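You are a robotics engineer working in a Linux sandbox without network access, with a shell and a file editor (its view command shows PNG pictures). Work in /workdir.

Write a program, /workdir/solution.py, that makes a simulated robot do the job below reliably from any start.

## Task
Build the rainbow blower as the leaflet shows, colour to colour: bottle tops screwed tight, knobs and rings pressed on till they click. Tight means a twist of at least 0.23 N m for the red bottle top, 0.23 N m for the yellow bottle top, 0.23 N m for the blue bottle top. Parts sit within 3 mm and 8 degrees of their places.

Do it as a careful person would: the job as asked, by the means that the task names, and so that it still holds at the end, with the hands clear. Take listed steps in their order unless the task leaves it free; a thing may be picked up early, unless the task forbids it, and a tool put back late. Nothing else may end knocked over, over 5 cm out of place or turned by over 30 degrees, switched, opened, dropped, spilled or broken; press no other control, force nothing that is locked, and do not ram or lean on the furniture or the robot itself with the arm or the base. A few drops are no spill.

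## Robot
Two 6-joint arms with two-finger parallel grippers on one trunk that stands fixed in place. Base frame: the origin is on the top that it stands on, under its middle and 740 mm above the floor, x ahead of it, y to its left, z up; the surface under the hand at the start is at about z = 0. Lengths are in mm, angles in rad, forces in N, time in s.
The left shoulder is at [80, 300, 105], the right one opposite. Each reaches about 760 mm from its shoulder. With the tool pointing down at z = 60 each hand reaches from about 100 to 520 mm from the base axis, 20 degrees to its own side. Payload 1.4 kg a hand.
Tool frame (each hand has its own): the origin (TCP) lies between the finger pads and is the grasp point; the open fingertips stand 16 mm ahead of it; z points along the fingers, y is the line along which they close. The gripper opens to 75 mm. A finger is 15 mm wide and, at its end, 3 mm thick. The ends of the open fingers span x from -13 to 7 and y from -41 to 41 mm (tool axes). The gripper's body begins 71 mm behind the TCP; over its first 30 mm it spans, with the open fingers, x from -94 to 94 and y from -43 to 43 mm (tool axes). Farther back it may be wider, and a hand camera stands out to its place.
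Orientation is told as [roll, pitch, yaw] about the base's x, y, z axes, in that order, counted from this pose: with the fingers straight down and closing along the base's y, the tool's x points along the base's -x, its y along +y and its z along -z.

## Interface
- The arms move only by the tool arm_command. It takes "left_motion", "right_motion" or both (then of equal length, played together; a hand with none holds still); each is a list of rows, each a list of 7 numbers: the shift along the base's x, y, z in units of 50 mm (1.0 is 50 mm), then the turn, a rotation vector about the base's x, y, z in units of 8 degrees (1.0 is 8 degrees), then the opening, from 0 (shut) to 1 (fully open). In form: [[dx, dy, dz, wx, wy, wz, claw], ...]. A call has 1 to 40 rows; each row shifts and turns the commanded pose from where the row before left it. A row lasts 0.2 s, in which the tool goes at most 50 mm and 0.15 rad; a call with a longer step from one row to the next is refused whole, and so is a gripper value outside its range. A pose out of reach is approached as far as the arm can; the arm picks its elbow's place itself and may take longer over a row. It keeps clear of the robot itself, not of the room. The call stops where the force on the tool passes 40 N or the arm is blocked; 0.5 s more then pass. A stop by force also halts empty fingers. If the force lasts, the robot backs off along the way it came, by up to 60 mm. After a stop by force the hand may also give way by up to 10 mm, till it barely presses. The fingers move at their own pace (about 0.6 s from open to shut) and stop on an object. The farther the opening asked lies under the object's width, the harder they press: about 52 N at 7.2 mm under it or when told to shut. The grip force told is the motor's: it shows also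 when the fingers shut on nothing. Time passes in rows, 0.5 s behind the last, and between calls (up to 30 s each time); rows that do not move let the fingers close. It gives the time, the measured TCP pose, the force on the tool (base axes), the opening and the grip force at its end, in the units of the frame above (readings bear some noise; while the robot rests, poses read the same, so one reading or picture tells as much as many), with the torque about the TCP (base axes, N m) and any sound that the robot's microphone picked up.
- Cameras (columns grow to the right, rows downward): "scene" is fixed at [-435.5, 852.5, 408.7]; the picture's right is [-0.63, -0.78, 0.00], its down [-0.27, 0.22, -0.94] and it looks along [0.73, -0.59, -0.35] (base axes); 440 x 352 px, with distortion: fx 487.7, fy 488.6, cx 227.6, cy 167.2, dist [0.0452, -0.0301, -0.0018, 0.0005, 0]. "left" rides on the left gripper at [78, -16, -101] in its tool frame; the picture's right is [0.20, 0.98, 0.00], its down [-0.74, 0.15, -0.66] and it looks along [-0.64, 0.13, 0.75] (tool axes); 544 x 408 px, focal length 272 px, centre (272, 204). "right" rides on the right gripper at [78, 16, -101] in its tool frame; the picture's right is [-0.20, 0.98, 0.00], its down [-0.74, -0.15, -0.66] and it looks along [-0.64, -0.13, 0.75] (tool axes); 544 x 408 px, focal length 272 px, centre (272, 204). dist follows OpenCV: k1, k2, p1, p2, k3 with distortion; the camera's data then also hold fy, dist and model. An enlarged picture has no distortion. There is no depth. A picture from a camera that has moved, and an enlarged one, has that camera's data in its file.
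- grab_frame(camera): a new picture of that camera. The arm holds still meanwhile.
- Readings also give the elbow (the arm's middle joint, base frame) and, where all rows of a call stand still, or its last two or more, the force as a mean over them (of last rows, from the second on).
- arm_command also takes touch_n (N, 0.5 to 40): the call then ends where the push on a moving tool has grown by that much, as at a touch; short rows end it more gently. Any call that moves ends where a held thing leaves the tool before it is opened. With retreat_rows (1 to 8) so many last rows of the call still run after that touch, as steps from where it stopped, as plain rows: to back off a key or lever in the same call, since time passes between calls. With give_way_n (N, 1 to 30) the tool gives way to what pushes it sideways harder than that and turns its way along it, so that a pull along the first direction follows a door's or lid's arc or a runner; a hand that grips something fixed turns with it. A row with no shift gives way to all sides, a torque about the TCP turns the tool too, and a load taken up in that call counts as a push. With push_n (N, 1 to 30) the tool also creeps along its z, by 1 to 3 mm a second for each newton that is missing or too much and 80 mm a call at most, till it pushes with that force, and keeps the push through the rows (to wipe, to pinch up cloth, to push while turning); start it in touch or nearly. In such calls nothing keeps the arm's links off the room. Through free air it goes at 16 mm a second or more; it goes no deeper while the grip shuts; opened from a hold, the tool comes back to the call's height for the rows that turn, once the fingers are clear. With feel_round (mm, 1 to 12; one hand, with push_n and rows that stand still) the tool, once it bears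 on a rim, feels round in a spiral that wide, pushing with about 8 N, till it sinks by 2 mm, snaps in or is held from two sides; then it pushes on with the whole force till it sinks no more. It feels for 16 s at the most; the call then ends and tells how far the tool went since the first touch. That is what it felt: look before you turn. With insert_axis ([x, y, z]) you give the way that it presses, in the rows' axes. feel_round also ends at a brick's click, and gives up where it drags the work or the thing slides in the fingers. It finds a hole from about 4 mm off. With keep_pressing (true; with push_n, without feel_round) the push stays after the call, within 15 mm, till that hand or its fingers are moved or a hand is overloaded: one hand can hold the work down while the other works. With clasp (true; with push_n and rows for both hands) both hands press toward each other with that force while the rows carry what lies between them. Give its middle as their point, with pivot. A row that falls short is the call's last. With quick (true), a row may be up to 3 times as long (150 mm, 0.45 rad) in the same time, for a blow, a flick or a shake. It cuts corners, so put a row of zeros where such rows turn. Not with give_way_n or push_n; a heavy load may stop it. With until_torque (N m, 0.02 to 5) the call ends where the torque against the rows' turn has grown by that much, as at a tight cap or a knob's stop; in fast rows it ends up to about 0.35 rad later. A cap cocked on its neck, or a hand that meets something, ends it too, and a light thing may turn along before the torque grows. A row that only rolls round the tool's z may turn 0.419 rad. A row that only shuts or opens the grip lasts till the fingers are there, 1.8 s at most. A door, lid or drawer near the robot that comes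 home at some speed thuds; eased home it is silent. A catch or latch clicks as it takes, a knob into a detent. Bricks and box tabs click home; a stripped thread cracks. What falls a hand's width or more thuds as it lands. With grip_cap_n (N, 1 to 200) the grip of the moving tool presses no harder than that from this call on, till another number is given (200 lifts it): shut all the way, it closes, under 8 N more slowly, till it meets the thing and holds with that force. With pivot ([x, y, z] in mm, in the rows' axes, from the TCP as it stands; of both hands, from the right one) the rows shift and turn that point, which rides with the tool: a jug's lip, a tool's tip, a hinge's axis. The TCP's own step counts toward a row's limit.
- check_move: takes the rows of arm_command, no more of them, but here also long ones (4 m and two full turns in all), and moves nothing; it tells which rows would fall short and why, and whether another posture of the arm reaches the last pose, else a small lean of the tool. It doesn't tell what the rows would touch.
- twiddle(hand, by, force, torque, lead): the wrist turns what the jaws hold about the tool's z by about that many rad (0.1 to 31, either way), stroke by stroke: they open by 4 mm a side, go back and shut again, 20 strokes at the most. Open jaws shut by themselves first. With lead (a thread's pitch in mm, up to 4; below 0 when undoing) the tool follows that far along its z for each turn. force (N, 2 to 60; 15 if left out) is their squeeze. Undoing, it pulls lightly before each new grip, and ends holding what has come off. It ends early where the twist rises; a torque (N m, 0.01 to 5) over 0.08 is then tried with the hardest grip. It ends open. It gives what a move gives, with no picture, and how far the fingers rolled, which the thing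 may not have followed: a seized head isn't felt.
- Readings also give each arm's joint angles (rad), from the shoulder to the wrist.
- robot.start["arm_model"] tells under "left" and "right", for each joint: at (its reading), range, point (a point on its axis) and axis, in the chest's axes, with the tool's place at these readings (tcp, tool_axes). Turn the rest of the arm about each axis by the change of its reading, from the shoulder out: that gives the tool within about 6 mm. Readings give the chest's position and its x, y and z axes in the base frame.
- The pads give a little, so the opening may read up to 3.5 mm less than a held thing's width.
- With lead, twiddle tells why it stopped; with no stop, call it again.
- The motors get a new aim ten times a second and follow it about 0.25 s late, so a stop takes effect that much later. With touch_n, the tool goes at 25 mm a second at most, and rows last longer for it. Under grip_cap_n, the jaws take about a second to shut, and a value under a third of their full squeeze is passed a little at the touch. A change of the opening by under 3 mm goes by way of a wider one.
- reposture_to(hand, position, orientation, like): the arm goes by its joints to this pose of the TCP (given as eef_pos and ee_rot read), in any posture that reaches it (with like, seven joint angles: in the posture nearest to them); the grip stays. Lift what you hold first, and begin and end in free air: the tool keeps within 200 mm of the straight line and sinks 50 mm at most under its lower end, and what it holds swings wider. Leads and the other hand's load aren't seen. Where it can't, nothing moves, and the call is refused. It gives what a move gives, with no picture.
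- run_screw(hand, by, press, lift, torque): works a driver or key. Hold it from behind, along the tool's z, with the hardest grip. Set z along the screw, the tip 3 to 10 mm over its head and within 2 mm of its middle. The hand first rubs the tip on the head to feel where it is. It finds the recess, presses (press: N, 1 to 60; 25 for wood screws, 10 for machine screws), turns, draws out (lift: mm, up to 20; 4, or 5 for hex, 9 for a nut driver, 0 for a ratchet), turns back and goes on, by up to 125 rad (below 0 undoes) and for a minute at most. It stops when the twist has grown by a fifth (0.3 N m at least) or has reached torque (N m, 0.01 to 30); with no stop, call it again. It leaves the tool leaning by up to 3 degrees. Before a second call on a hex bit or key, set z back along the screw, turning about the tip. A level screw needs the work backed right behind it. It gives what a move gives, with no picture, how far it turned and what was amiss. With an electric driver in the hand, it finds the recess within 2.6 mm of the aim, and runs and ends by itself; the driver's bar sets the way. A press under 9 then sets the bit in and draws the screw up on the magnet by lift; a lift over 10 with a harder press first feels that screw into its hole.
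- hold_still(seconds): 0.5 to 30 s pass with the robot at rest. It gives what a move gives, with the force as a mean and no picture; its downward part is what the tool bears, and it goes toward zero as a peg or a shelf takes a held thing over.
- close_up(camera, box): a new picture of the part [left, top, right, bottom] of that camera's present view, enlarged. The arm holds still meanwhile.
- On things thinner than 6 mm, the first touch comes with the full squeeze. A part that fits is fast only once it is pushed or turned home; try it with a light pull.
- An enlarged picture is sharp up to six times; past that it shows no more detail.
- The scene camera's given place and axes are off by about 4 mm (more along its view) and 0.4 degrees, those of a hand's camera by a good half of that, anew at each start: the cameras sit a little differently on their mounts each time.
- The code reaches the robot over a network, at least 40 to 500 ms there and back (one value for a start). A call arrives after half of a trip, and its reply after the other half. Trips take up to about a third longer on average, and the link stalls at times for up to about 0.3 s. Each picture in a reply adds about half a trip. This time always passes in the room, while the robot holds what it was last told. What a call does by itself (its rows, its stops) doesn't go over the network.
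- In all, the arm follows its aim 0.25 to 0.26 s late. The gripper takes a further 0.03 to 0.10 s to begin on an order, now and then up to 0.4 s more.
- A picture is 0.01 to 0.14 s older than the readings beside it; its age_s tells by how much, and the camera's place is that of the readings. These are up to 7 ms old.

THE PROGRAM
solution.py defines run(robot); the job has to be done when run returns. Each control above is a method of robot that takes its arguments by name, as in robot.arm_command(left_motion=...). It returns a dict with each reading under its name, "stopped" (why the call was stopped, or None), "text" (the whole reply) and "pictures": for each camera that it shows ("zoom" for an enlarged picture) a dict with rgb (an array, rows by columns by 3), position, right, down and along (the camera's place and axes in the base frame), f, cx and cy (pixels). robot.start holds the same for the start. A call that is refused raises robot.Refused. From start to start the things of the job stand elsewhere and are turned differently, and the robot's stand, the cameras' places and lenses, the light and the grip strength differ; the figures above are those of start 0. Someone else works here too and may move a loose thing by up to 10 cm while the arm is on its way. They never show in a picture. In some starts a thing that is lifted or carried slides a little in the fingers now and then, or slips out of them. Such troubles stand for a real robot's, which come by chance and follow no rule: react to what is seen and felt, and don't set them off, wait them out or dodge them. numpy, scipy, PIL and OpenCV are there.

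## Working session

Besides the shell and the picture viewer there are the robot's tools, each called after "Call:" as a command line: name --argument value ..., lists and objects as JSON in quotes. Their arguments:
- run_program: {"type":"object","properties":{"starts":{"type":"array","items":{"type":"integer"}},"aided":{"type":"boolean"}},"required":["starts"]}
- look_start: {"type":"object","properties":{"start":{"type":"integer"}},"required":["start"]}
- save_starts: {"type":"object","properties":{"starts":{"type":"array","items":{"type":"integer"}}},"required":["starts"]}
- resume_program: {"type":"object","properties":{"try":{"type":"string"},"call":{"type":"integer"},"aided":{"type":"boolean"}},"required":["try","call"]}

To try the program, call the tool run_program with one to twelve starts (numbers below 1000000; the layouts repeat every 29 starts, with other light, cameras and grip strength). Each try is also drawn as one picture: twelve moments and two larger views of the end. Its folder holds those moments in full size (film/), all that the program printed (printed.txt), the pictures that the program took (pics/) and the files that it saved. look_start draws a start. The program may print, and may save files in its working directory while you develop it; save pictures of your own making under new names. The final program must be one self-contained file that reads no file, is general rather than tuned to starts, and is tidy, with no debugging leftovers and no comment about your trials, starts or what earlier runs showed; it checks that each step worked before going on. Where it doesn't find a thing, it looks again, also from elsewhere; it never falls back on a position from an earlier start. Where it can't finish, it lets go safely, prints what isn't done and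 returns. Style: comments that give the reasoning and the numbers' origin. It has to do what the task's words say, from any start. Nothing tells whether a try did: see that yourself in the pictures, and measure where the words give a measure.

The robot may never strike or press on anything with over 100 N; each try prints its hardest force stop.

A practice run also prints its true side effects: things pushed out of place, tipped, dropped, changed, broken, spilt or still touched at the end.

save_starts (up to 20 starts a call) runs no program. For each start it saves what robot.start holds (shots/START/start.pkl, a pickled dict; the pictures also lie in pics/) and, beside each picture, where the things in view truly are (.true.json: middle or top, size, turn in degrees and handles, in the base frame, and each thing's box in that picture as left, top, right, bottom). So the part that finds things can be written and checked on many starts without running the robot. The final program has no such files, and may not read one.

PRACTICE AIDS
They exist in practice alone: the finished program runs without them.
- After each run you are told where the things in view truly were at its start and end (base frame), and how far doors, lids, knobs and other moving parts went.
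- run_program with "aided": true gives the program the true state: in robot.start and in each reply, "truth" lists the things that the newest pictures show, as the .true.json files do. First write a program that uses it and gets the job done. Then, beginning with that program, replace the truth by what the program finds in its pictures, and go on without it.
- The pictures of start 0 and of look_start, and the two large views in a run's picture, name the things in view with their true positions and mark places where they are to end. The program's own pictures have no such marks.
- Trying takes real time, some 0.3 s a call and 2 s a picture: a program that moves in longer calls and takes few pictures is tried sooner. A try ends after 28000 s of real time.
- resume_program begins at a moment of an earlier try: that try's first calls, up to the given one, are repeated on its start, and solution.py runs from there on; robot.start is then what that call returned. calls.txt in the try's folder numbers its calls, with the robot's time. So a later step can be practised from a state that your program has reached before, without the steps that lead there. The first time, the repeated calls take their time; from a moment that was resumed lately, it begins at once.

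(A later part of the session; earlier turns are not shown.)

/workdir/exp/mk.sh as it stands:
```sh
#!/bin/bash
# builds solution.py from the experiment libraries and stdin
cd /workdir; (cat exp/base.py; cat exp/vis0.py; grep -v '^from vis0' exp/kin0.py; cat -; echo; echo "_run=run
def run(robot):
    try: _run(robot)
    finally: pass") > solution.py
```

```bash
cd /workdir && ls && ls runs | tail -30 && wc -l src/*.py && cat tools/mk.sh && cat tools/devwrap.py
```

```text
exp
pics
runs
shots
solution.py
src
start0
tools
view
020_start4
020_start6
020_start8
021_solution.py
021_start10
021_start14
021_start16
021_start2
021_start21
021_start3
021_start4
021_start5
021_start6
021_start7
021_start8
021_start9
022_start14
023_solution.py
023_start10
023_start14
023_start15
023_start16
023_start17
023_start18
023_start20
023_start21
023_start5
023_start6
023_start8
023_start9
   110 src/00_head.py
    54 src/10_kin.py
   219 src/20_arm.py
   142 src/30_things.py
   443 src/40_vision.py
   400 src/50_world.py
   206 src/60_plan.py
   600 src/70_build.py
  2174 total
#!/bin/bash
# dev build: modules (+ optional experiment file) + logging wrapper
cd /workdir; cat src/*.py $1 tools/devwrap.py > solution.py; python3 -c "import ast;ast.parse(open('solution.py').read())"; wc -l solution.py


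# ---- development only: log every call, and the program's prints, to files ----
import json as _json, time as _time, builtins as _bi, traceback as _tb
_log = None
_clock = [0., 0]
def print(*a, **k):
    _bi.print(f'[{_clock[1]:4d} {_clock[0]:6.1f}]', *a, file=_out, flush=True)
def _brief(): _bi.print(' | '.join(l[14:].strip().replace('TROUBLE ', '')[:70] for l in open('out.txt') if 'TROUBLE' in l or 'Not done' in l or 'is built' in l)[:300])
def note(*a):
    print('  .', *[np.round(x, 2).tolist() if isinstance(x, np.ndarray) else round(x, 2) if isinstance(x, float) else x for x in a])
class _Proxy:
    def __init__(s, r):
        s._r = r; s.start = r.start; s.Refused = r.Refused; s.truth = {}
        s._f = open('log.jsonl', 'w'); s.t0 = _time.time()
    def __getattr__(s, name):
        def call(**k):
            if _clock[1] > 1300 or _time.time() - s.t0 > 3300: raise RuntimeError('dev budget')
            t = _time.time(); r = getattr(s._r, name)(**k); _clock[1] += 1
            _clock[0] = r.get('time_s', _clock[0])
            d = {a: b for a, b in r.items() if a not in ('pictures',)}
            d['pics'] = {c: {a: b for a, b in p.items() if a != 'rgb'} for c, p in (r.get('pictures') or {}).items()}
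            for c, p in (r.get('pictures') or {}).items():
                cv2.imwrite(f'p{_clock[1]:04d}.png', np.ascontiguousarray(p['rgb'][..., ::-1]))
            d.update(call=name, n=_clock[1], real=_time.time() - t, args=k)
            s._f.write(_json.dumps(d, default=lambda o: o.tolist()) + '\n'); s._f.flush()
            if 'truth' in r: s.truth = r['truth']
            return r
        return call
_run = run
def run(robot):
    global _out
    _out = open('out.txt', 'w')
    import pickle
    pickle.dump(robot.start, open('start.pkl', 'wb'))
    t = _time.time(); c = _time.process_time()
    try:
        _run(_Proxy(robot))
    except Exception:
        print(_tb.format_exc()); _bi.print(_tb.format_exc()[-250:])
    _brief()
    _bi.print('real %.0f cpu %.0f sim %.0f calls %d' % (_time.time() - t, _time.process_time() - c, *_clock))
```

```bash
cd /workdir && cat src/00_head.py src/10_kin.py src/20_arm.py
```

```text
"""Builds the rainbow blower: knobs, check valves, bottle tops, terry pads, clamp rings.

The joint readings put a hand several millimetres and degrees beside its true place, while the
parts fit within about one millimetre. So the program
  1. looks over the table with both hand cameras, fits a shape model to every part it sees, and
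     works out each arm's reading errors from how these sightings agree (World);
  2. fetches the parts in the leaflet's order along paths checked against that map (Planner);
  3. measures the held part and its seat in one and the same picture, where the arm's errors
     cancel, joins them by feel, and looks again to confirm the result (Builder).

Lengths are in mm and angles in rad. A pose is a 4 x 4 matrix. The "hand frame" is the tool frame
turned over: origin at the TCP, z up the fingers, y along their closing line, x away from the
camera. A hand that points straight down and looks ahead therefore has the base's axes.
"""
from collections import Counter, namedtuple
from contextlib import suppress

import cv2
import numpy as np
from scipy.sparse.csgraph import dijkstra
from scipy.spatial.transform import Rotation

X, Y, Z = 0, 1, 2
DEG = np.pi / 180
TURNS = np.arange(0, 360, 7.5) * DEG       # once round, in the steps that the searches take
CIRCLE = np.c_[np.cos(TURNS), np.sin(TURNS), 0 * TURNS]


class Trouble(Exception):
    """A step didn't work; the text says what was seen or felt."""


# ---------------------------------------------------------------------------------------------
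# Poses
# ---------------------------------------------------------------------------------------------

def norm(v):
    return np.linalg.norm(v, axis=-1)


def unit(v):
    v = np.asarray(v, float)
    return v / np.maximum(norm(v), 1e-12)[..., None]


def shift(x=0., y=0., z=0.):
    """The pose (or stack of poses) that only shifts."""
    x, y, z = np.broadcast_arrays(x, y, z)
    pose = np.tile(np.eye(4), x.shape + (1, 1))
    pose[..., X, 3], pose[..., Y, 3], pose[..., Z, 3] = x, y, z
    return pose


def about(axis, angle):
    """The pose (or stack of poses) that only turns about X, Y or Z."""
    angle = np.asarray(angle, float)
    i, j = (axis + 1) % 3, (axis + 2) % 3
    pose = np.tile(np.eye(4), angle.shape + (1, 1))
    pose[..., i, i] = pose[..., j, j] = np.cos(angle)
    pose[..., j, i] = np.sin(angle)
    pose[..., i, j] = -np.sin(angle)
    return pose


def make_pose(axes, place):
    pose = np.eye(4)
    pose[:3, :3], pose[:3, 3] = Rotation.from_matrix(axes).as_matrix(), place
    return pose


def inverse(pose):
    return np.linalg.inv(pose)


def apply(pose, points):
    return points @ np.swapaxes(pose[..., :3, :3], -1, -2) + (
        pose[:3, 3] if pose.ndim == 2 else pose[..., None, :3, 3])


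def gap(start, end):
    """Shift and rotation vector, in the outer axes, that take one pose to another."""
    turn = Rotation.from_matrix(end[..., :3, :3] @ np.swapaxes(start[..., :3, :3], -1, -2))
    return np.concatenate([end[..., :3, 3] - start[..., :3, 3], turn.as_rotvec()], -1)


def nudge(pose, step):
    """The opposite of gap: the pose after such a shift and turn."""
    turned = Rotation.from_rotvec(step[3:]).as_matrix() @ pose[:3, :3]
    return make_pose(turned, pose[:3, 3] + step[:3])


def with_axis(pose, axis):
    """The pose after the least turn that lays its z along the axis."""
    normal = np.cross(pose[:3, Z], axis)
    angle = np.arctan2(norm(normal), pose[:3, Z] @ axis)
    return nudge(pose, np.r_[0, 0, 0, unit(normal) * angle])


def tilt(pose):
    return np.arccos(np.clip(pose[Z, Z], -1, 1))


def heading(pose):
    return np.arctan2(pose[..., Y, X], pose[..., X, X])


def wrap(angle):
    return (angle + np.pi) % (2 * np.pi) - np.pi


# ---------------------------------------------------------------------------------------------
# The arm's geometry (link lengths and joint ranges as in robot.start["arm_model"])
# ---------------------------------------------------------------------------------------------

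FOOT = {'left': np.array([60., 300., 0.]), 'right': np.array([60., -300., 0.])}
SHOULDER_OUT, SHOULDER_UP, UPPER_ARM, FOREARM, WRIST_DROP = 20., 105., 264., 252.2, 74.
FOREARM_KINK = 0.2402                     # between the elbow's reading and the forearm's line
WRIST = np.array([44., 0., 166.3])        # where the last two axes meet, in the hand frame
JOINT_LOW = np.array([-2.5, -1.536, 0.035, -1.536, -1.536, -2.059])
JOINT_HIGH = np.array([2.5, 2.059, 3.054, 1.536, 1.536, 2.059])
TOOL_TO_HAND = np.diag([-1., 1., -1., 1.])
FULL_OPENING = 75.


def links(side, q):
    """Poses of upper arm, forearm, both wrist links and hand for joint angles q[..., 6]."""
    upper = (shift(*FOOT[side]) @ about(Z, q[..., 0]) @ shift(SHOULDER_OUT, 0, SHOULDER_UP)
             @ about(Y, q[..., 1]))
    fore = upper @ shift(z=UPPER_ARM) @ about(Y, q[..., 2] - FOREARM_KINK)
    pitch = fore @ shift(z=FOREARM) @ about(Y, q[..., 3] + FOREARM_KINK - np.pi)
    yaw = pitch @ shift(z=-WRIST_DROP) @ about(X, q[..., 4])
    return upper, fore, pitch, yaw, yaw @ about(Z, q[..., 5]) @ shift(*-WRIST)


def hand_pose(side, q):
    return links(side, q)[-1]


def joints_for(side, pose):
    """Joint angles (elbow up) for hand poses; not a number where the wrist is out of reach."""
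    wrist = pose[..., :3, :3] @ WRIST + pose[..., :3, 3] - FOOT[side]
    swing = np.arctan2(wrist[..., Y], wrist[..., X])
    rest = about(Z, -swing) @ pose
    pitch = np.arctan2(rest[..., X, Z], rest[..., Z, Z])
    yaw = -np.arcsin(np.clip(rest[..., Y, Z], -1, 1))
    roll = np.arctan2(rest[..., Y, X], rest[..., Y, Y])
    out = norm(wrist[..., :2]) + WRIST_DROP * np.sin(pitch) - SHOULDER_OUT
    up = wrist[..., Z] + WRIST_DROP * np.cos(pitch) - SHOULDER_UP
    cosine = (out ** 2 + up ** 2 - UPPER_ARM ** 2 - FOREARM ** 2) / (2 * UPPER_ARM * FOREARM)
    bend = np.arccos(np.where(abs(cosine) < 1, cosine, np.nan))
    shoulder = np.arctan2(out, up) - np.arctan2(FOREARM * np.sin(bend),
                                                UPPER_ARM + FOREARM * np.cos(bend))
    elbow = bend + FOREARM_KINK
    return np.stack([swing, shoulder, elbow, pitch + np.pi - shoulder - elbow, yaw, roll], -1)


def joint_room(q):
    """How far the tightest joint is from its limit; negative for a pose out of reach.

    A nearly straight elbow counts as a limit too, as small shifts need large turns there."""
    room = np.minimum(q - JOINT_LOW, JOINT_HIGH - q).min(-1)
    return np.nan_to_num(np.minimum(room, q[..., 2] - FOREARM_KINK - 0.3), nan=-1.)


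# ---------------------------------------------------------------------------------------------
# Moving an arm
# ---------------------------------------------------------------------------------------------

# What is unknown about an arm, and its likely size: six joint offsets (most in the wrist), the sag
# of shoulder and elbow, the shift and tilt of the arm's frame, the shift and turn of the camera.
ERROR_SIZE = np.r_[np.array([0.5, 0.8, 0.8, 4, 2, 2, 0.5, 0.3]) * DEG, 1.5, 1.5, 2.5, 0.3 * DEG, 1 * DEG,
                   0.6, 0.6, 0.6, [0.25 * DEG] * 3]
HOME = np.array([0., 0.45, 1.3, 1.39, 0., 0.])    # joints near which the TCP's place reads true
# Friction keeps a joint about this far behind its command, on the side that it came from.
FRICTION_LAG = np.array([2.5, 6., 5., 3., 3., 3.]) / 1000
FLEX = 0.25                               # mm per N by which a hand that presses down reads too low
ROW_SHIFT, ROW_TURN, MOST_ROWS = 50., 8 * DEG, 40       # units and limit of arm_command


def camera_pose(picture):
    return make_pose(np.array([picture[k] for k in ('right', 'down', 'along')]).T,
                     picture['position'])


class Arm:
    """One arm. Poses are true ones; joint angles are as the motors read them."""

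    def __init__(self, robot, side):
        self.robot, self.side = robot, side
        model = robot.start['arm_model'][side]
        hand = make_pose(np.array(model['tool_axes']).T, model['tcp']) @ TOOL_TO_HAND
        camera = camera_pose(robot.start['pictures'][side])
        self.mount = self.told_mount = inverse(shift(z=SHOULDER_UP) @ hand) @ camera
        self.set_error(np.zeros(len(ERROR_SIZE)))
        self.held = None                   # the Thing in the fingers ...
        self.grasp = None                  # ... and its pose in the hand frame
        self.claw = 1.                     # the opening asked for, as arm_command takes it
        self.heard = ''                    # the sounds during its moves
        self.short = False                 # whether the robot kept its last move from its end
        self.take_readings(robot.start)
        self.forget_command()

    def take_readings(self, reply):
        self.reply = reply
        self.heard += str(reply.get('heard') or '')
        axes = Rotation.from_euler('xyz', reply[self.side + '_ee_rot']).as_matrix()
        self.read = joints_for(self.side, make_pose(axes, reply[self.side + '_eef_pos']))
        self.opening = reply[self.side + '_opening']
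        self.force, self.torque = (np.array(reply[f'{self.side}_{name}']) for name in ('force', 'torque'))

    def forget_command(self):
        """After a stop the robot goes on from where the hand is."""
        self.command = self.read.copy()
        self.ways = np.zeros(6)            # the sense in which each joint was last driven

    @staticmethod
    def true_joints(read, error):
        fore = np.sin(read[..., 1] + read[..., 2] - FOREARM_KINK)
        sag = np.stack([error[..., 6] * (np.sin(read[..., 1]) + fore - 1.4),
                        error[..., 7] * (fore - 1)], -1)
        return read + error[..., :6] + sag @ np.eye(6)[1:3]

    def true_frame(self, error):
        """The pose that takes the arm's own frame to the base frame."""
        read = hand_pose(self.side, HOME)[:3, 3] + error[..., 8:11]
        true = hand_pose(self.side, self.true_joints(HOME, error))[..., :3, 3]
        return shift(*read.T) @ about(X, error[..., 11]) @ about(Y, error[..., 12]) @ shift(*-true.T)

    def true_mount(self, error):
        return (shift(*error[..., 13:16].T) @ about(X, error[..., 16]) @ about(Y, error[..., 17])
                @ about(Z, error[..., 18]) @ self.mount)

    def set_error(self, error):
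        self.error, self.frame = error, self.true_frame(error)

    def links_at(self, read):
        return [self.frame @ link for link in links(self.side, self.true_joints(read, self.error))]

    def pose_at(self, read):
        return self.links_at(read)[-1]

    def joints_at(self, pose):
        """What the joints read when the hand truly has that pose."""
        true = joints_for(self.side, inverse(self.frame) @ pose)
        near = true - self.error[:6]
        return near + true - self.true_joints(near, self.error)

    @property
    def pose(self):
        return self.pose_at(self.read)

    def held_over(self, seat):
        """The place of the held part's foot in a seat's frame."""
        return (inverse(seat) @ shift(z=FLEX * self.force[Z]) @ self.pose @ self.grasp)[:3, 3]

    def camera(self, read, error):
        return (self.true_frame(error) @ hand_pose(self.side, self.true_joints(read, error))
                @ self.true_mount(error))

    def play(self, commands, rest=0, **options):
        """Sends joint commands as rows, split where too long for one, then rest rows that stand still.

        True if a growing torque has ended the move; any unlooked-for stop is a Trouble."""
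        ends = [self.command, *commands]
        commands = [self.command] + [row for a, b in zip(ends, ends[1:]) for row in self.rows_between(a, b)]
        commands = np.array(commands + commands[-1:] * max(rest, 2 - len(commands)))
        for first in range(0, len(commands) - 1, MOST_ROWS):
            part = commands[first:first + MOST_ROWS + 1]
            poses = hand_pose(self.side, part)
            steps = gap(poses[:-1], poses[1:]) / np.repeat([ROW_SHIFT, ROW_TURN], 3)
            rows = [step + [self.claw] for step in steps.tolist()]
            try:
                self.take_readings(self.robot.arm_command(**{self.side + '_motion': rows}, **options))
            except self.robot.Refused as refusal:
                raise Trouble(f'a move was refused: {refusal}') from refusal
            stop, feeling = self.reply['stopped'] or '', 'feel_round' in options
            self.short = any('out of reach' in name for name in self.reply)
            if stop:
                self.forget_command()
                if 'torque grew' in stop:
                    return True
                if not feeling or 'left the tool' in stop:
                    raise Trouble(f'the {self.side} arm {stop}')
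            if feeling or self.short:      # the robot has moved its command, and doesn't tell where to
                note('relax', 'short' * self.short, self.force, stop[25:70])
                self.relax()
                break
            self.command = part[-1].copy()
            for command in part:
                driven = abs(self.command - command) > FRICTION_LAG
                self.ways[driven] = np.sign(self.command - command)[driven]
        return False

    def relax(self):
        """Commands the very pose that the hand has, which takes every load off it."""
        position, orientation, joints = (self.reply[f'{self.side}_{name}']
                                         for name in ('eef_pos', 'ee_rot', 'joint angles'))
        self.forget_command()
        with suppress(self.robot.Refused):
            self.take_readings(self.robot.reposture_to(hand=self.side, position=position,
                                                       orientation=orientation, like=joints))

    def unload(self):
        """Under load the soft arm is up to 30 mm from its command, and springs there once it is free."""
        if norm(self.force) > 3.5:
            self.relax()
        if self.force[Z] > 6:
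            self.press(2 - self.force[Z])

    def rows_between(self, start, end):
        """Joint commands along a straight line in joint space, a safe tenth under a row's limits."""
        fine = hand_pose(self.side, np.linspace(start, end, 9))
        steps = gap(fine[:-1], fine[1:])
        count = 8 * max(norm(steps[:, :3]).max() / 45, norm(steps[:, 3:]).max() / 0.135)
        return list(np.linspace(start, end, int(count) + 2)[1:])

    def travel(self, corners):
        """A free move through corners in joint space; it ends a few millimetres off."""
        self.play(np.repeat(corners, 2, axis=0))       # a row's pause keeps each corner from being cut
        if abs(corners[-1] - self.read).max() > 0.15:  # far beyond friction
            self.relax()
            raise Trouble(f'the {self.side} arm is held up on its way')

    def follow(self, path, rest=1, **options):
        """Takes the joints through those readings; one that turns back gets its lag on top."""
        if not np.isfinite(path).all():
            raise Trouble(f'the {self.side} arm would have to go beyond its reach')
        commands, ways, mark = [], self.ways.copy(), self.read.copy()
        for joints in path:
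            driven = abs(joints - mark) > FRICTION_LAG / 2
            ways[driven], mark[driven] = np.sign(joints - mark)[driven], joints[driven]
            commands.append(self.command + joints - self.read + (ways - self.ways) * FRICTION_LAG)
        return self.play(np.clip(commands, JOINT_LOW, JOINT_HIGH), rest, **options)

    def glide(self, pose, speed=60., rest=1):
        """A straight move of the hand."""
        start, step = self.pose, gap(self.pose, pose)
        count = int(max(norm(step[:3]) / (0.2 * speed), norm(step[3:]) / 0.1)) + 1
        path = self.joints_at(np.array([nudge(start, step * k / count) for k in range(1, count + 1)]))
        self.follow(path, rest)

    def trim(self, point, aim, within):
        """Brings a point of the hand straight above or below the aim.

        Only the wrist is used: the large joints stick and slip by about 2 mm of the hand's way,
        the wrist's by a third of that, and the half degree of tilt doesn't matter."""
        trials = np.vstack([np.zeros(6), np.eye(6)[3:5] / 100])
        for _ in range(3):
            here, *there = apply(self.pose_at(self.read + trials), point[None])[:, 0, :2]
            note('trim', aim[:2] - here)
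            if norm(aim[:2] - here) < within:
                break
            self.follow([self.read + np.linalg.solve((there - here).T, aim[:2] - here) @ trials[1:]])

    def settle(self, pose, point, within, height_within):
        """Comes down to a pose, where the joints lag alike each time, and trims it for a point."""
        aim, high = apply(pose, point), 0.
        for tries_left in range(5, -1, -1):
            self.glide(shift(z=high) @ pose)
            miss = aim - apply(self.pose, point)
            note('settle', miss)
            if not tries_left or self.short or (abs(miss[Z]) < height_within and norm(miss[:2]) < 4):
                break
            high = max(0., high + 0.6 * miss[Z])        # it tends to overshoot alike the next time
            if miss[Z] > 0:
                self.glide(shift(z=7 + high) @ pose)
        self.trim(point, aim, within)
        miss = aim - apply(self.pose, point)
        if norm(miss[:2]) > 3 + within or abs(miss[Z]) > 2.1 * height_within:
            raise Trouble(f'the {self.side} hand is held up short of its aim')

    def press(self, depth):
        """Lowers the command alone; against something firm each mm adds about 0.9 N."""
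        aim = self.joints_at(shift(z=-depth) @ self.pose_at(self.command))
        if not np.isfinite(aim).all():
            raise Trouble(f'the {self.side} arm would have to go beyond its reach')
        self.play(np.linspace(self.command, aim, int(abs(depth) / 5) + 2)[1:], rest=3)

    def set_fingers(self, width, **options):
        self.claw = float(np.clip(width / FULL_OPENING, 0, 1))
        self.play([], rest=2, **options)
```

```bash
cd /workdir && cat src/30_things.py src/60_plan.py
```

```text
# ---------------------------------------------------------------------------------------------
# The kit (sizes measured in enlarged pictures of the parts)
# ---------------------------------------------------------------------------------------------

RED, YELLOW, BLUE, WHITE = range(4)
COLOUR_NAMES = ('red', 'yellow', 'blue', 'white')
OWN, DULL, UNSURE, NOTHING = -1, -2, -3, -4     # the thing's colour; none of these; either; air

# A shape is a stack of tubes: inner radius, outer radius, foot, top, colour. Its origin is the
# middle of its foot as it stands in the leaflet. Of a bottle top only the band is drawn, the rest
# is clear; the band's inside is washed out by the plastic, and a valve's upright side mirrors the
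# mat, so their colours are unsure.
SHAPES = {
    'knob': [(0, 11.35, 0.5, 15.8, OWN), (0, 11.9, 15.8, 18.2, OWN), (0, 11.2, 18.2, 19.2, OWN)],
    'valve': [(0, 13.3, 0, 2.1, UNSURE), (7.5, 13.3, 2.1, 2.3, OWN), (0, 7, 2.3, 25.7, UNSURE),
              (0, 7, 25.7, 25.9, OWN), (0, 5.6, 25.9, 27.7, OWN)],
    'bottle': [(26.3, 26.4, 54.3, 70.9, OWN), (26.1, 26.3, 54.3, 70.9, UNSURE)],
    'pad': [(0, 23, 0, 7.4, DULL), (0, 26.1, 7.4, 10.2, OWN), (0, 25.5, 10.2, 12, OWN)],
    'ring': [(26.8, 29.4, 0.5, 2, OWN), (26.8, 30.05, 2, 19.1, OWN), (22.7, 30, 19.1, 20.1, OWN)],
    'socket': [(14.05, 18.25, 0, 12.7, OWN), (14.7, 18.3, 12.7, 13.5, OWN)],
    'spindle': [(13.3, 17.05, 0, 0.2, OWN), (0, 4, 0, 12, UNSURE)],
}
COLLAR = CIRCLE * 13 + [0, 0, 13]          # the thin coloured ring on a bottle top's neck
END_FOR_END = shift(z=sum(SHAPES['bottle'][0][2:4])) @ about(Y, np.pi)      # its band stays in place
# The whole body as a stack of drums (radius, foot, top): what it rests on, what to keep clear of.
BODIES = {'knob': [(12, 0, 20)], 'valve': [(13.5, 0, 2.3), (7, 2.3, 28)],
          'bottle': [(14.5, 0, 24), (21, 24, 42), (26.5, 42, 84)],
          'pad': [(23, 0, 7.4), (26, 7.4, 13)], 'ring': [(30.25, 0, 21)]}
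BULK = {kind: np.max(drums, axis=0)[::2] for kind, drums in BODIES.items()}     # radius and height
KINDS = tuple(BODIES)                      # in the leaflet's order
COLOURS = (RED, YELLOW, BLUE)
# The air box's origin is on the table under the yellow socket; x runs from red to blue.
BOX_TOP, SOCKET_PITCH, SPINDLE_ROW = 32., 95., -59.
BOX_MIDDLE, BOX_HALF = (0., -22., 16.), (135., 60., 16.)
# Height of a part's foot over the box's top where it clears everything (a bottle top's neck passes
# over the valve's stem), where it meets its seat's rim, under which it is surely inside, where it
# comes to rest, and where the pictures show it once it is home; and its hardest push, in N.
Seat = namedtuple('Seat', 'clear rim inside rest home push')
SEATS = {'knob': Seat(14., 14., 7., 0., 1., 20.), 'valve': Seat(14., 14., 7., 0., 0., 4.),
         'bottle': Seat(28., 14., 11.5, 9., 2.5, 5.), 'pad': Seat(87., 87., 85., 81., 81., 4.),
         'ring': Seat(94., 94., 86., 77., 76., 20.)}
CLICKING = ('knob', 'ring')


def on_box(fitting, colour):
    """Where that colour's 'socket' or 'spindle' stands on the box."""
    return shift((colour - YELLOW) * SOCKET_PITCH, SPINDLE_ROW * (fitting == 'spindle'), BOX_TOP)


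def tubes_of(kind, colour, place=(0, 0, 0)):
    x, y, z = place
    return [(x, y, inner, outer, foot + z, top + z, colour if shade == OWN else shade)
            for inner, outer, foot, top, shade in SHAPES[kind]]


class Thing:
    def __init__(self, kind, colour, pose):
        self.kind, self.colour, self.pose = kind, colour, pose
        self.seat = None                   # once on the box: its pose there
        self.fast = False                  # pressed or screwed home
        if kind == 'box':
            tubes = [(x, BOX_MIDDLE[Y], 0, BOX_HALF[Y], 0, BOX_TOP - 0.3, DULL) for x in (-75, 0, 75)]
            for fitting in ('socket', 'spindle'):
                for hue in COLOURS:
                    tubes += tubes_of(fitting, hue, on_box(fitting, hue)[:3, 3])
        else:
            tubes = tubes_of(kind, colour)
        self.tubes = np.array(tubes, float)
        self.radius = (norm(self.tubes[:, :2]) + self.tubes[:, 3]).max()
        painted = self.tubes[self.tubes[:, 6] >= 0]
        self.paint_height = painted[painted[:, 3].argmax(), 4:6].mean()

    def __str__(self):
        words = {'knob': 'knob', 'valve': 'check valve', 'bottle': 'bottle top',
                 'pad': 'terry pad', 'ring': 'clamp ring', 'box': 'air box'}
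        shade = '' if self.colour in (None, WHITE) else COLOUR_NAMES[self.colour] + ' '
        return shade + words.get(self.kind, self.kind)

    def at(self, pose):
        return Thing(self.kind, self.colour, pose)

    def grown(self, margin):
        """Its painted tubes alone, thickened by that much all round."""
        thing = self.at(self.pose)
        thing.tubes = self.tubes[self.tubes[:, 6] != DULL] + margin * np.array([0, 0, -1, 1, -1, 1, 0])
        thing.tubes[:, 2] = np.maximum(thing.tubes[:, 2], 0)
        return thing

    @property
    def place(self):
        return self.pose[:3, 3]

    @property
    def paint_middle(self):
        return self.place + self.pose[:3, Z] * self.paint_height

    @property
    def middle(self):
        return self.place + self.pose[:3, Z] * BULK[self.kind][1] / 2

    @property
    def lowest(self):
        angle = tilt(self.pose)
        return self.place[Z] + min(z * np.cos(angle) - radius * np.sin(angle)
                                   for radius, *ends in BODIES[self.kind] for z in ends)

    def lying(self, angle, towards, place):
        """Its pose when tipped by that angle towards a heading, resting on a place under its middle."""
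        tipped = self.at(about(Z, towards) @ about(Y, angle))
        return shift(*place - np.r_[tipped.middle[:2], tipped.lowest]) @ tipped.pose

    def meet(self, eye, rays):
        """For each ray from the eye: how far it runs to the thing (or inf), and the colour there."""
        eye, rays = (eye - self.place) @ self.pose[:3, :3], rays @ self.pose[:3, :3]
        x, y, inner, outer, foot, top, _ = self.tubes.T[:, :, None]
        rise = np.where(abs(rays[:, Z]) < 1e-9, 1e-9, rays[:, Z])
        enter, leave = np.sort([(foot - eye[Z]) / rise, (top - eye[Z]) / rise], axis=0)
        dx, dy, flat = eye[X] - x, eye[Y] - y, rays[:, X] ** 2 + rays[:, Y] ** 2 + 1e-12
        closest = -(dx * rays[:, X] + dy * rays[:, Y]) / flat
        miss = dx ** 2 + dy ** 2 - closest ** 2 * flat
        wall, bore = (np.sqrt(np.maximum(r ** 2 - miss, 0) / flat) for r in (outer, inner))
        run = np.maximum(enter, closest - wall)
        run = np.where(abs(run - closest) < bore, closest + bore, run)
        run = np.where((wall > 0) & (run <= np.minimum(leave, closest + wall)) & (run > 0), run, np.inf)
        return run.min(0), self.tubes[run.argmin(0), 6].astype(int)


def is_upright(part):
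    return tilt(part.pose) < 10 * DEG


def cast(things, eye, rays):
    """For each ray: depth, colour and index of the first thing that it meets."""
    depth, colour = np.full(len(rays), np.inf), np.full(len(rays), NOTHING)
    owner = np.full(len(rays), -1)
    for index, thing in enumerate(things):
        run, shade = thing.meet(eye, rays)
        first = run < depth
        depth[first], colour[first], owner[first] = run[first], shade[first], index
    return depth, colour, owner


# ---------------------------------------------------------------------------------------------
# Planning
# ---------------------------------------------------------------------------------------------

# The arm as balls (x, y, z, radius) in the frames of its links; a finger's y counts from its pad.
FINGER_BALLS = np.array([(x, radius - 0.5, z, radius) for z, radius, along in (
    (-14, 2, (-5, -1, 3)), (-6, 2.8, (-4, 4, 11)), (4, 3.5, (-4, 8, 20)), (15, 5, (-2, 14, 30)),
    (30, 7.5, (0, 22, 44)), (44, 10, (3, 33, 62)), (60, 12.5, (5, 30, 56, 82))) for x in along], float)
HAND_BALLS = np.array([(x, y, 74, 18) for x in (12, 45, 78) for y in (-28, 0, 28)]
                      + [(44, 0, z, 32) for z in (105, 140, 175)] + [(-15, 0, 112, 14)], float)
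LINK_BALLS = (np.array([(0, 0, z, 41) for z in (264, 215, 160, 105, 50)] + [(0, 0, -5, 50)], float),
              np.array([(0, 0, z, 40) for z in (50, 105, 160, 210, 252)], float),
              np.array([(25, 0, -30, 36), (60, 0, -62, 40)], float))
FOOT_PLATE = (35, 109, 58)       # half sizes of the space over it that the robot keeps its hands out of
PARKED = (0, 220, 330, 0, 0)
TRANSIT_ROOM = 22.       # a moving arm sways and cuts corners by a centimetre or so


def upright(side, swing, reach, height, lean, roll):
    """Joints for a wrist at that swing, reach and height, with the fingers leaning outward."""
    return joints_for(side, shift(*FOOT[side]) @ about(Z, swing) @ shift(reach, 0, height)
                      @ about(Y, -np.asarray(lean)) @ about(Z, roll) @ shift(*-WRIST))


def viewpoint(arm, swing, reach, height, lean, roll):
    """The same in degrees, as told for the left arm and mirrored for the right."""
    sign = np.sign(FOOT[arm.side][Y])
    return upright(arm.side, sign * swing * DEG, reach, height, lean * DEG, sign * roll * DEG)


def backed_off(hand, way):
    """The hand that far up, as steeply as it can go with a part still between its open pads."""
    across = hand[..., :3, Y]
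    return shift(*(way * unit([0, 0, 1] - across[..., 2:] * across)).T) @ hand


def balls(arm, joints, opening, load=None):
    """Centres and radii of the balls that make up the arm: fingers first, the shoulder last."""
    upper, fore, pitch, _, hand = arm.links_at(joints)
    finger = FINGER_BALLS + [0, opening / 2, 0, 0]
    side = np.sign(arm.mount[Y, 3])
    riders = [finger, finger * [1, -1, 1, 1], HAND_BALLS, [(-84, 17 * side, 108, 22), (-48, 9 * side, 110, 14)]]
    if load is not None:
        riders.append(load)
    groups_ = ((hand, np.vstack(riders)), (pitch, LINK_BALLS[2]), (fore, LINK_BALLS[1]), (upper, LINK_BALLS[0]))
    return (np.concatenate([apply(link, group[:, :3]) for link, group in groups_], -2),
            np.concatenate([group[:, 3] for _, group in groups_]))


def load_balls(arm):
    """The held part as balls in the hand frame."""
    if arm.held is None:
        return None
    load = []
    for radius, foot, top in BODIES[arm.held.kind]:
        size = min(radius, (top - foot) / 2) + 2
        centres = apply(arm.grasp, CIRCLE[::6] * (radius - size + 3) + [0, 0, (foot + top) / 2])
        load += [(*centre, size) for centre in centres]
    return np.array(load)


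class Planner:
    def __init__(self, world):
        self.world = world
        self.random = np.random.default_rng(0)
        self.latest = []                   # arm and joints at the end of the latest route
        self.shunned = []                  # those of them where a trouble followed
        self.peeked = []                   # the camera's places in the latest looks for something

    def room(self, arm, joints, opening, without=(), loaded=False, table=0., alone=False):
        """The arm's least distance from everything, for each row of joint angles.

        table: how many mm more than they are the fingers count as being above what's under them."""
        centres, radii = balls(arm, joints, opening, load_balls(arm) if loaded else None)
        fingers = np.arange(len(radii)) < 2 * len(FINGER_BALLS)
        raised = centres + np.outer(fingers, [0, 0, table])
        room = raised[..., Z].copy()
        low, high = centres.min((0, 1)) - 90, centres.max((0, 1)) + 90
        for solid in self.world.solids((*without, arm.held)):
            middle = solid.pose[:3, 3]
            if norm(np.clip(middle, low, high) - middle) < norm(solid.half):
                room = np.minimum(room, solid.distance(raised))
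        other = self.other(arm)
        theirs, their_radii = balls(other, viewpoint(other, *PARKED) if alone else other.read, other.opening)
        for centre, radius in zip(theirs[their_radii > 12], their_radii[their_radii > 12] + 5):
            if ((centre > low) & (centre < high)).all():
                room = np.minimum(room, norm(centres - centre) - radius)
        # The robot itself halts the hand near its upper arm and both foot plates. That limit is
        # known to 6 mm and harmless to meet, so within those 6 mm a pose is only discouraged.
        hand, upper = slice(len(radii) - sum(map(len, LINK_BALLS))), slice(-len(LINK_BALLS[0]), None)
        limits = [(norm(centres[:, hand, None] - centres[:, None, upper]) - radii[upper]).min(-1)]
        limits += [Solid(shift(*foot), FOOT_PLATE).distance(centres[:, hand]) for foot in FOOT.values()]
        limit = (np.min(limits, axis=0) - radii[hand]).min(-1)
        return np.minimum((room - radii)[:, :-1].min(-1), np.maximum(limit, (limit + 5) / 2))

    def other(self, arm):
        return next(other for other in self.world.arms if other is not arm)

    def route(self, arm, goal):
        """Corners in joint space from where the arm is to the goal, clear of everything.

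        The shortest way through lifted ends and random upright poses is checked leg by leg; a
        leg that is too tight is made dearer, till the shortest way needs no more checks."""
        opening, self.latest = max(arm.opening, arm.claw * FULL_OPENING), [(arm, goal)]
        ends = np.array([arm.read, goal])
        end_poses = arm.pose_at(ends)
        end_room = self.room(arm, ends, opening, loaded=True)
        lifted = arm.joints_at(shift(z=np.array([25, 50, 80, 110, 150]))[:, None] @ end_poses).reshape(-1, 6)
        low = [ends[:, 0].min() - 0.3, 200, 270, 0, max(ends[:, 5].min() - 0.6, -1.9)]
        high = [ends[:, 0].max() + 0.3, 470, 440, 0.6, min(ends[:, 5].max() + 0.6, 1.9)]
        stops = np.vstack([lifted, upright(arm.side, *self.random.uniform(low, high, (150, 5)).T)])
        stops = np.vstack([ends, stops[joint_room(stops) > 0.03]])
        stops = stops[np.r_[True, True, self.room(arm, stops[2:], opening, loaded=True) > min(8, *end_room)]]
        cost = norm((stops[:, None] - stops) * [400, 350, 300, 220, 200, 130]) + 50
        checked = np.eye(len(stops), dtype=bool)
        for _ in range(300):
            before = dijkstra(cost, indices=1, return_predecessors=True)[1]
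            path = [0]
            while path[-1] != 1:
                path.append(before[path[-1]])
            legs = [(a, b) for a, b in zip(path, path[1:]) if not checked[a, b]]
            if not legs:
                if sum(cost[a, b] for a, b in zip(path, path[1:])) < 1e5:
                    return list(stops[path[1:]])
                break
            for a, b in legs:
                way = np.linspace(stops[a], stops[b], int(cost[a, b] / 12) + 2)
                away = norm(arm.pose_at(way)[:, None, :3, 3] - end_poses[:, :3, 3])
                wanted = np.minimum(TRANSIT_ROOM, (end_room - 1 + 0.25 * away).min(-1))
                room = self.room(arm, way, opening, loaded=True)
                short = max(0, (wanted - room).max())
                cost[a, b] = cost[b, a] = cost[a, b] + 5 * short ** 2 + 1e5 * (room < np.minimum(wanted, 6)).any()
                checked[a, b] = checked[b, a] = True
        raise Trouble(f'the {arm.side} arm has no free way')

    def stances(self, arm, pose, grasp, opening, without, lift):
        """Rates the ways to have a part at a pose, all round its axis: (hand poses, costs).

        grasp: the part's pose in the hand frame. lift: how far the hand must be able to rise."""
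        hands = pose @ about(Z, TURNS) @ inverse(grasp)
        joints = arm.joints_at(np.array([hands, backed_off(hands, lift)]))
        slack = joint_room(joints).min(0)
        cost = np.full(len(TURNS), np.inf)
        fit = (slack > 0.07) & (abs(hands[:, Z, Y]) < 0.55)
        if fit.any():
            fit[fit] = self.room(arm, joints[0, fit], opening, without, alone=True) > 0
        if fit.any():
            room = self.room(arm, joints[:, fit].reshape(-1, 6), opening, without, table=8., alone=True)
            room = room.reshape(2, -1).min(0)
            cost[fit] = (np.where(room > 1.5, 16 / np.clip(room, 1, 12), np.inf) + 0.15 / np.minimum(slack[fit], 0.25)
                         + 0.4 * joints[0, fit, 5] ** 2 + 0.5 * joints[0, fit, 0] ** 2
                         + 8 * hands[fit, Z, Y] ** 2)         # best with the pads side by side
            for which, there in self.shunned:
                cost[fit] += 4 * (which is arm) * np.exp(-(norm(joints[1, fit] - there) / 0.4) ** 2)
        return hands, cost

    def hiding(self, arm, part, hands):
        """For each hand pose, from 0 to 2: how far a bottle top gets between the camera and the part."""
        ways = unit((hands @ arm.mount)[:, None, :3, 3] - part.paint_middle)
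        line = part.paint_middle + ways * np.arange(30, 121, 15)[:, None]
        room = np.full(len(hands), np.inf)
        for other in self.world.parts:
            for solid in solids_of(other) if other.kind == 'bottle' and other is not part else ():
                room = np.minimum(room, solid.distance(line).min(-1))
        return np.clip(1 - room / 10, 0, 2)

    def strokes(self, arm, pose, grasp, without, lift):
        """Rates the ways to begin a clockwise turn of a part, the longest best: (hand poses, costs)."""
        hands, cost = self.stances(arm, pose, grasp, FULL_OPENING, without, 8.)
        free = np.isfinite(cost) & (cost < 9)
        spans = (np.cumprod([np.roll(free, k) for k in range(len(TURNS))], axis=0).sum(0) - 1) * TURNS[1]
        begin = np.isfinite(self.stances(arm, pose, grasp, FULL_OPENING, without, lift)[1]) & (spans > 40 * DEG)
        return hands, np.where(begin, 3 + 1.5 * (210 * DEG - spans), np.inf)

    def spots(self, part, near, count):
        """Free places on the table in easy reach, the roomiest and nearest to a point first."""
        low, high = self.world.sides
        places = np.mgrid[160:520:20, low + 80:high - 80:20, 0:1].reshape(3, -1).T
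        room = np.min([solid.distance(places + [0, 0, 8]) for solid in self.world.solids((part,))], axis=0)
        room -= BULK[part.kind][0]
        reach = np.min([norm(places - foot) for foot in FOOT.values()], axis=0)
        cost = norm(places[:, :2] - near[:2]) / 5 - np.minimum(room, 60) + np.maximum(abs(reach - 320) - 100, 0)
        cost[room < 10] = np.inf
        found = []
        while len(found) < count and np.isfinite(cost.min()):
            found.append(places[cost.argmin()])
            cost[norm(places - found[-1]) < 50] = np.inf
        return found

    def lookout(self, arm, points, weights):
        """The free viewpoint that shows most of these points' weight: (that much, joints)."""
        swing, reach, lean, roll = np.mgrid[-100:101:20, 230:411:60, 0:21:20, -105:106:35].reshape(4, -1)
        joints = upright(arm.side, swing * DEG, reach, 340, lean * DEG, roll * DEG)
        joints = joints[joint_room(joints) > 0.05]
        # The first view stands in for all: the fingers are always in the same part of the picture.
        first = next(view for view in self.world.views if view.arm is arm)
        hands = arm.pose_at(joints)
        gains = np.array([first.clearness(apply(first.hand_pose @ inverse(hand), points)) @ weights
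                          for hand in hands])
        for eye in self.peeked[-3:]:       # another angle shows what these have not
            gains *= 1 - 0.6 * np.exp(-(norm((hands @ arm.mount)[:, :3, 3] - eye) / 100) ** 2)
        gains *= self.room(arm, joints, FULL_OPENING, loaded=True, alone=True) > 15
        gains *= 1 - 0.03 * norm(joints - arm.read)
        return gains.max(), joints[gains.argmax()]
```

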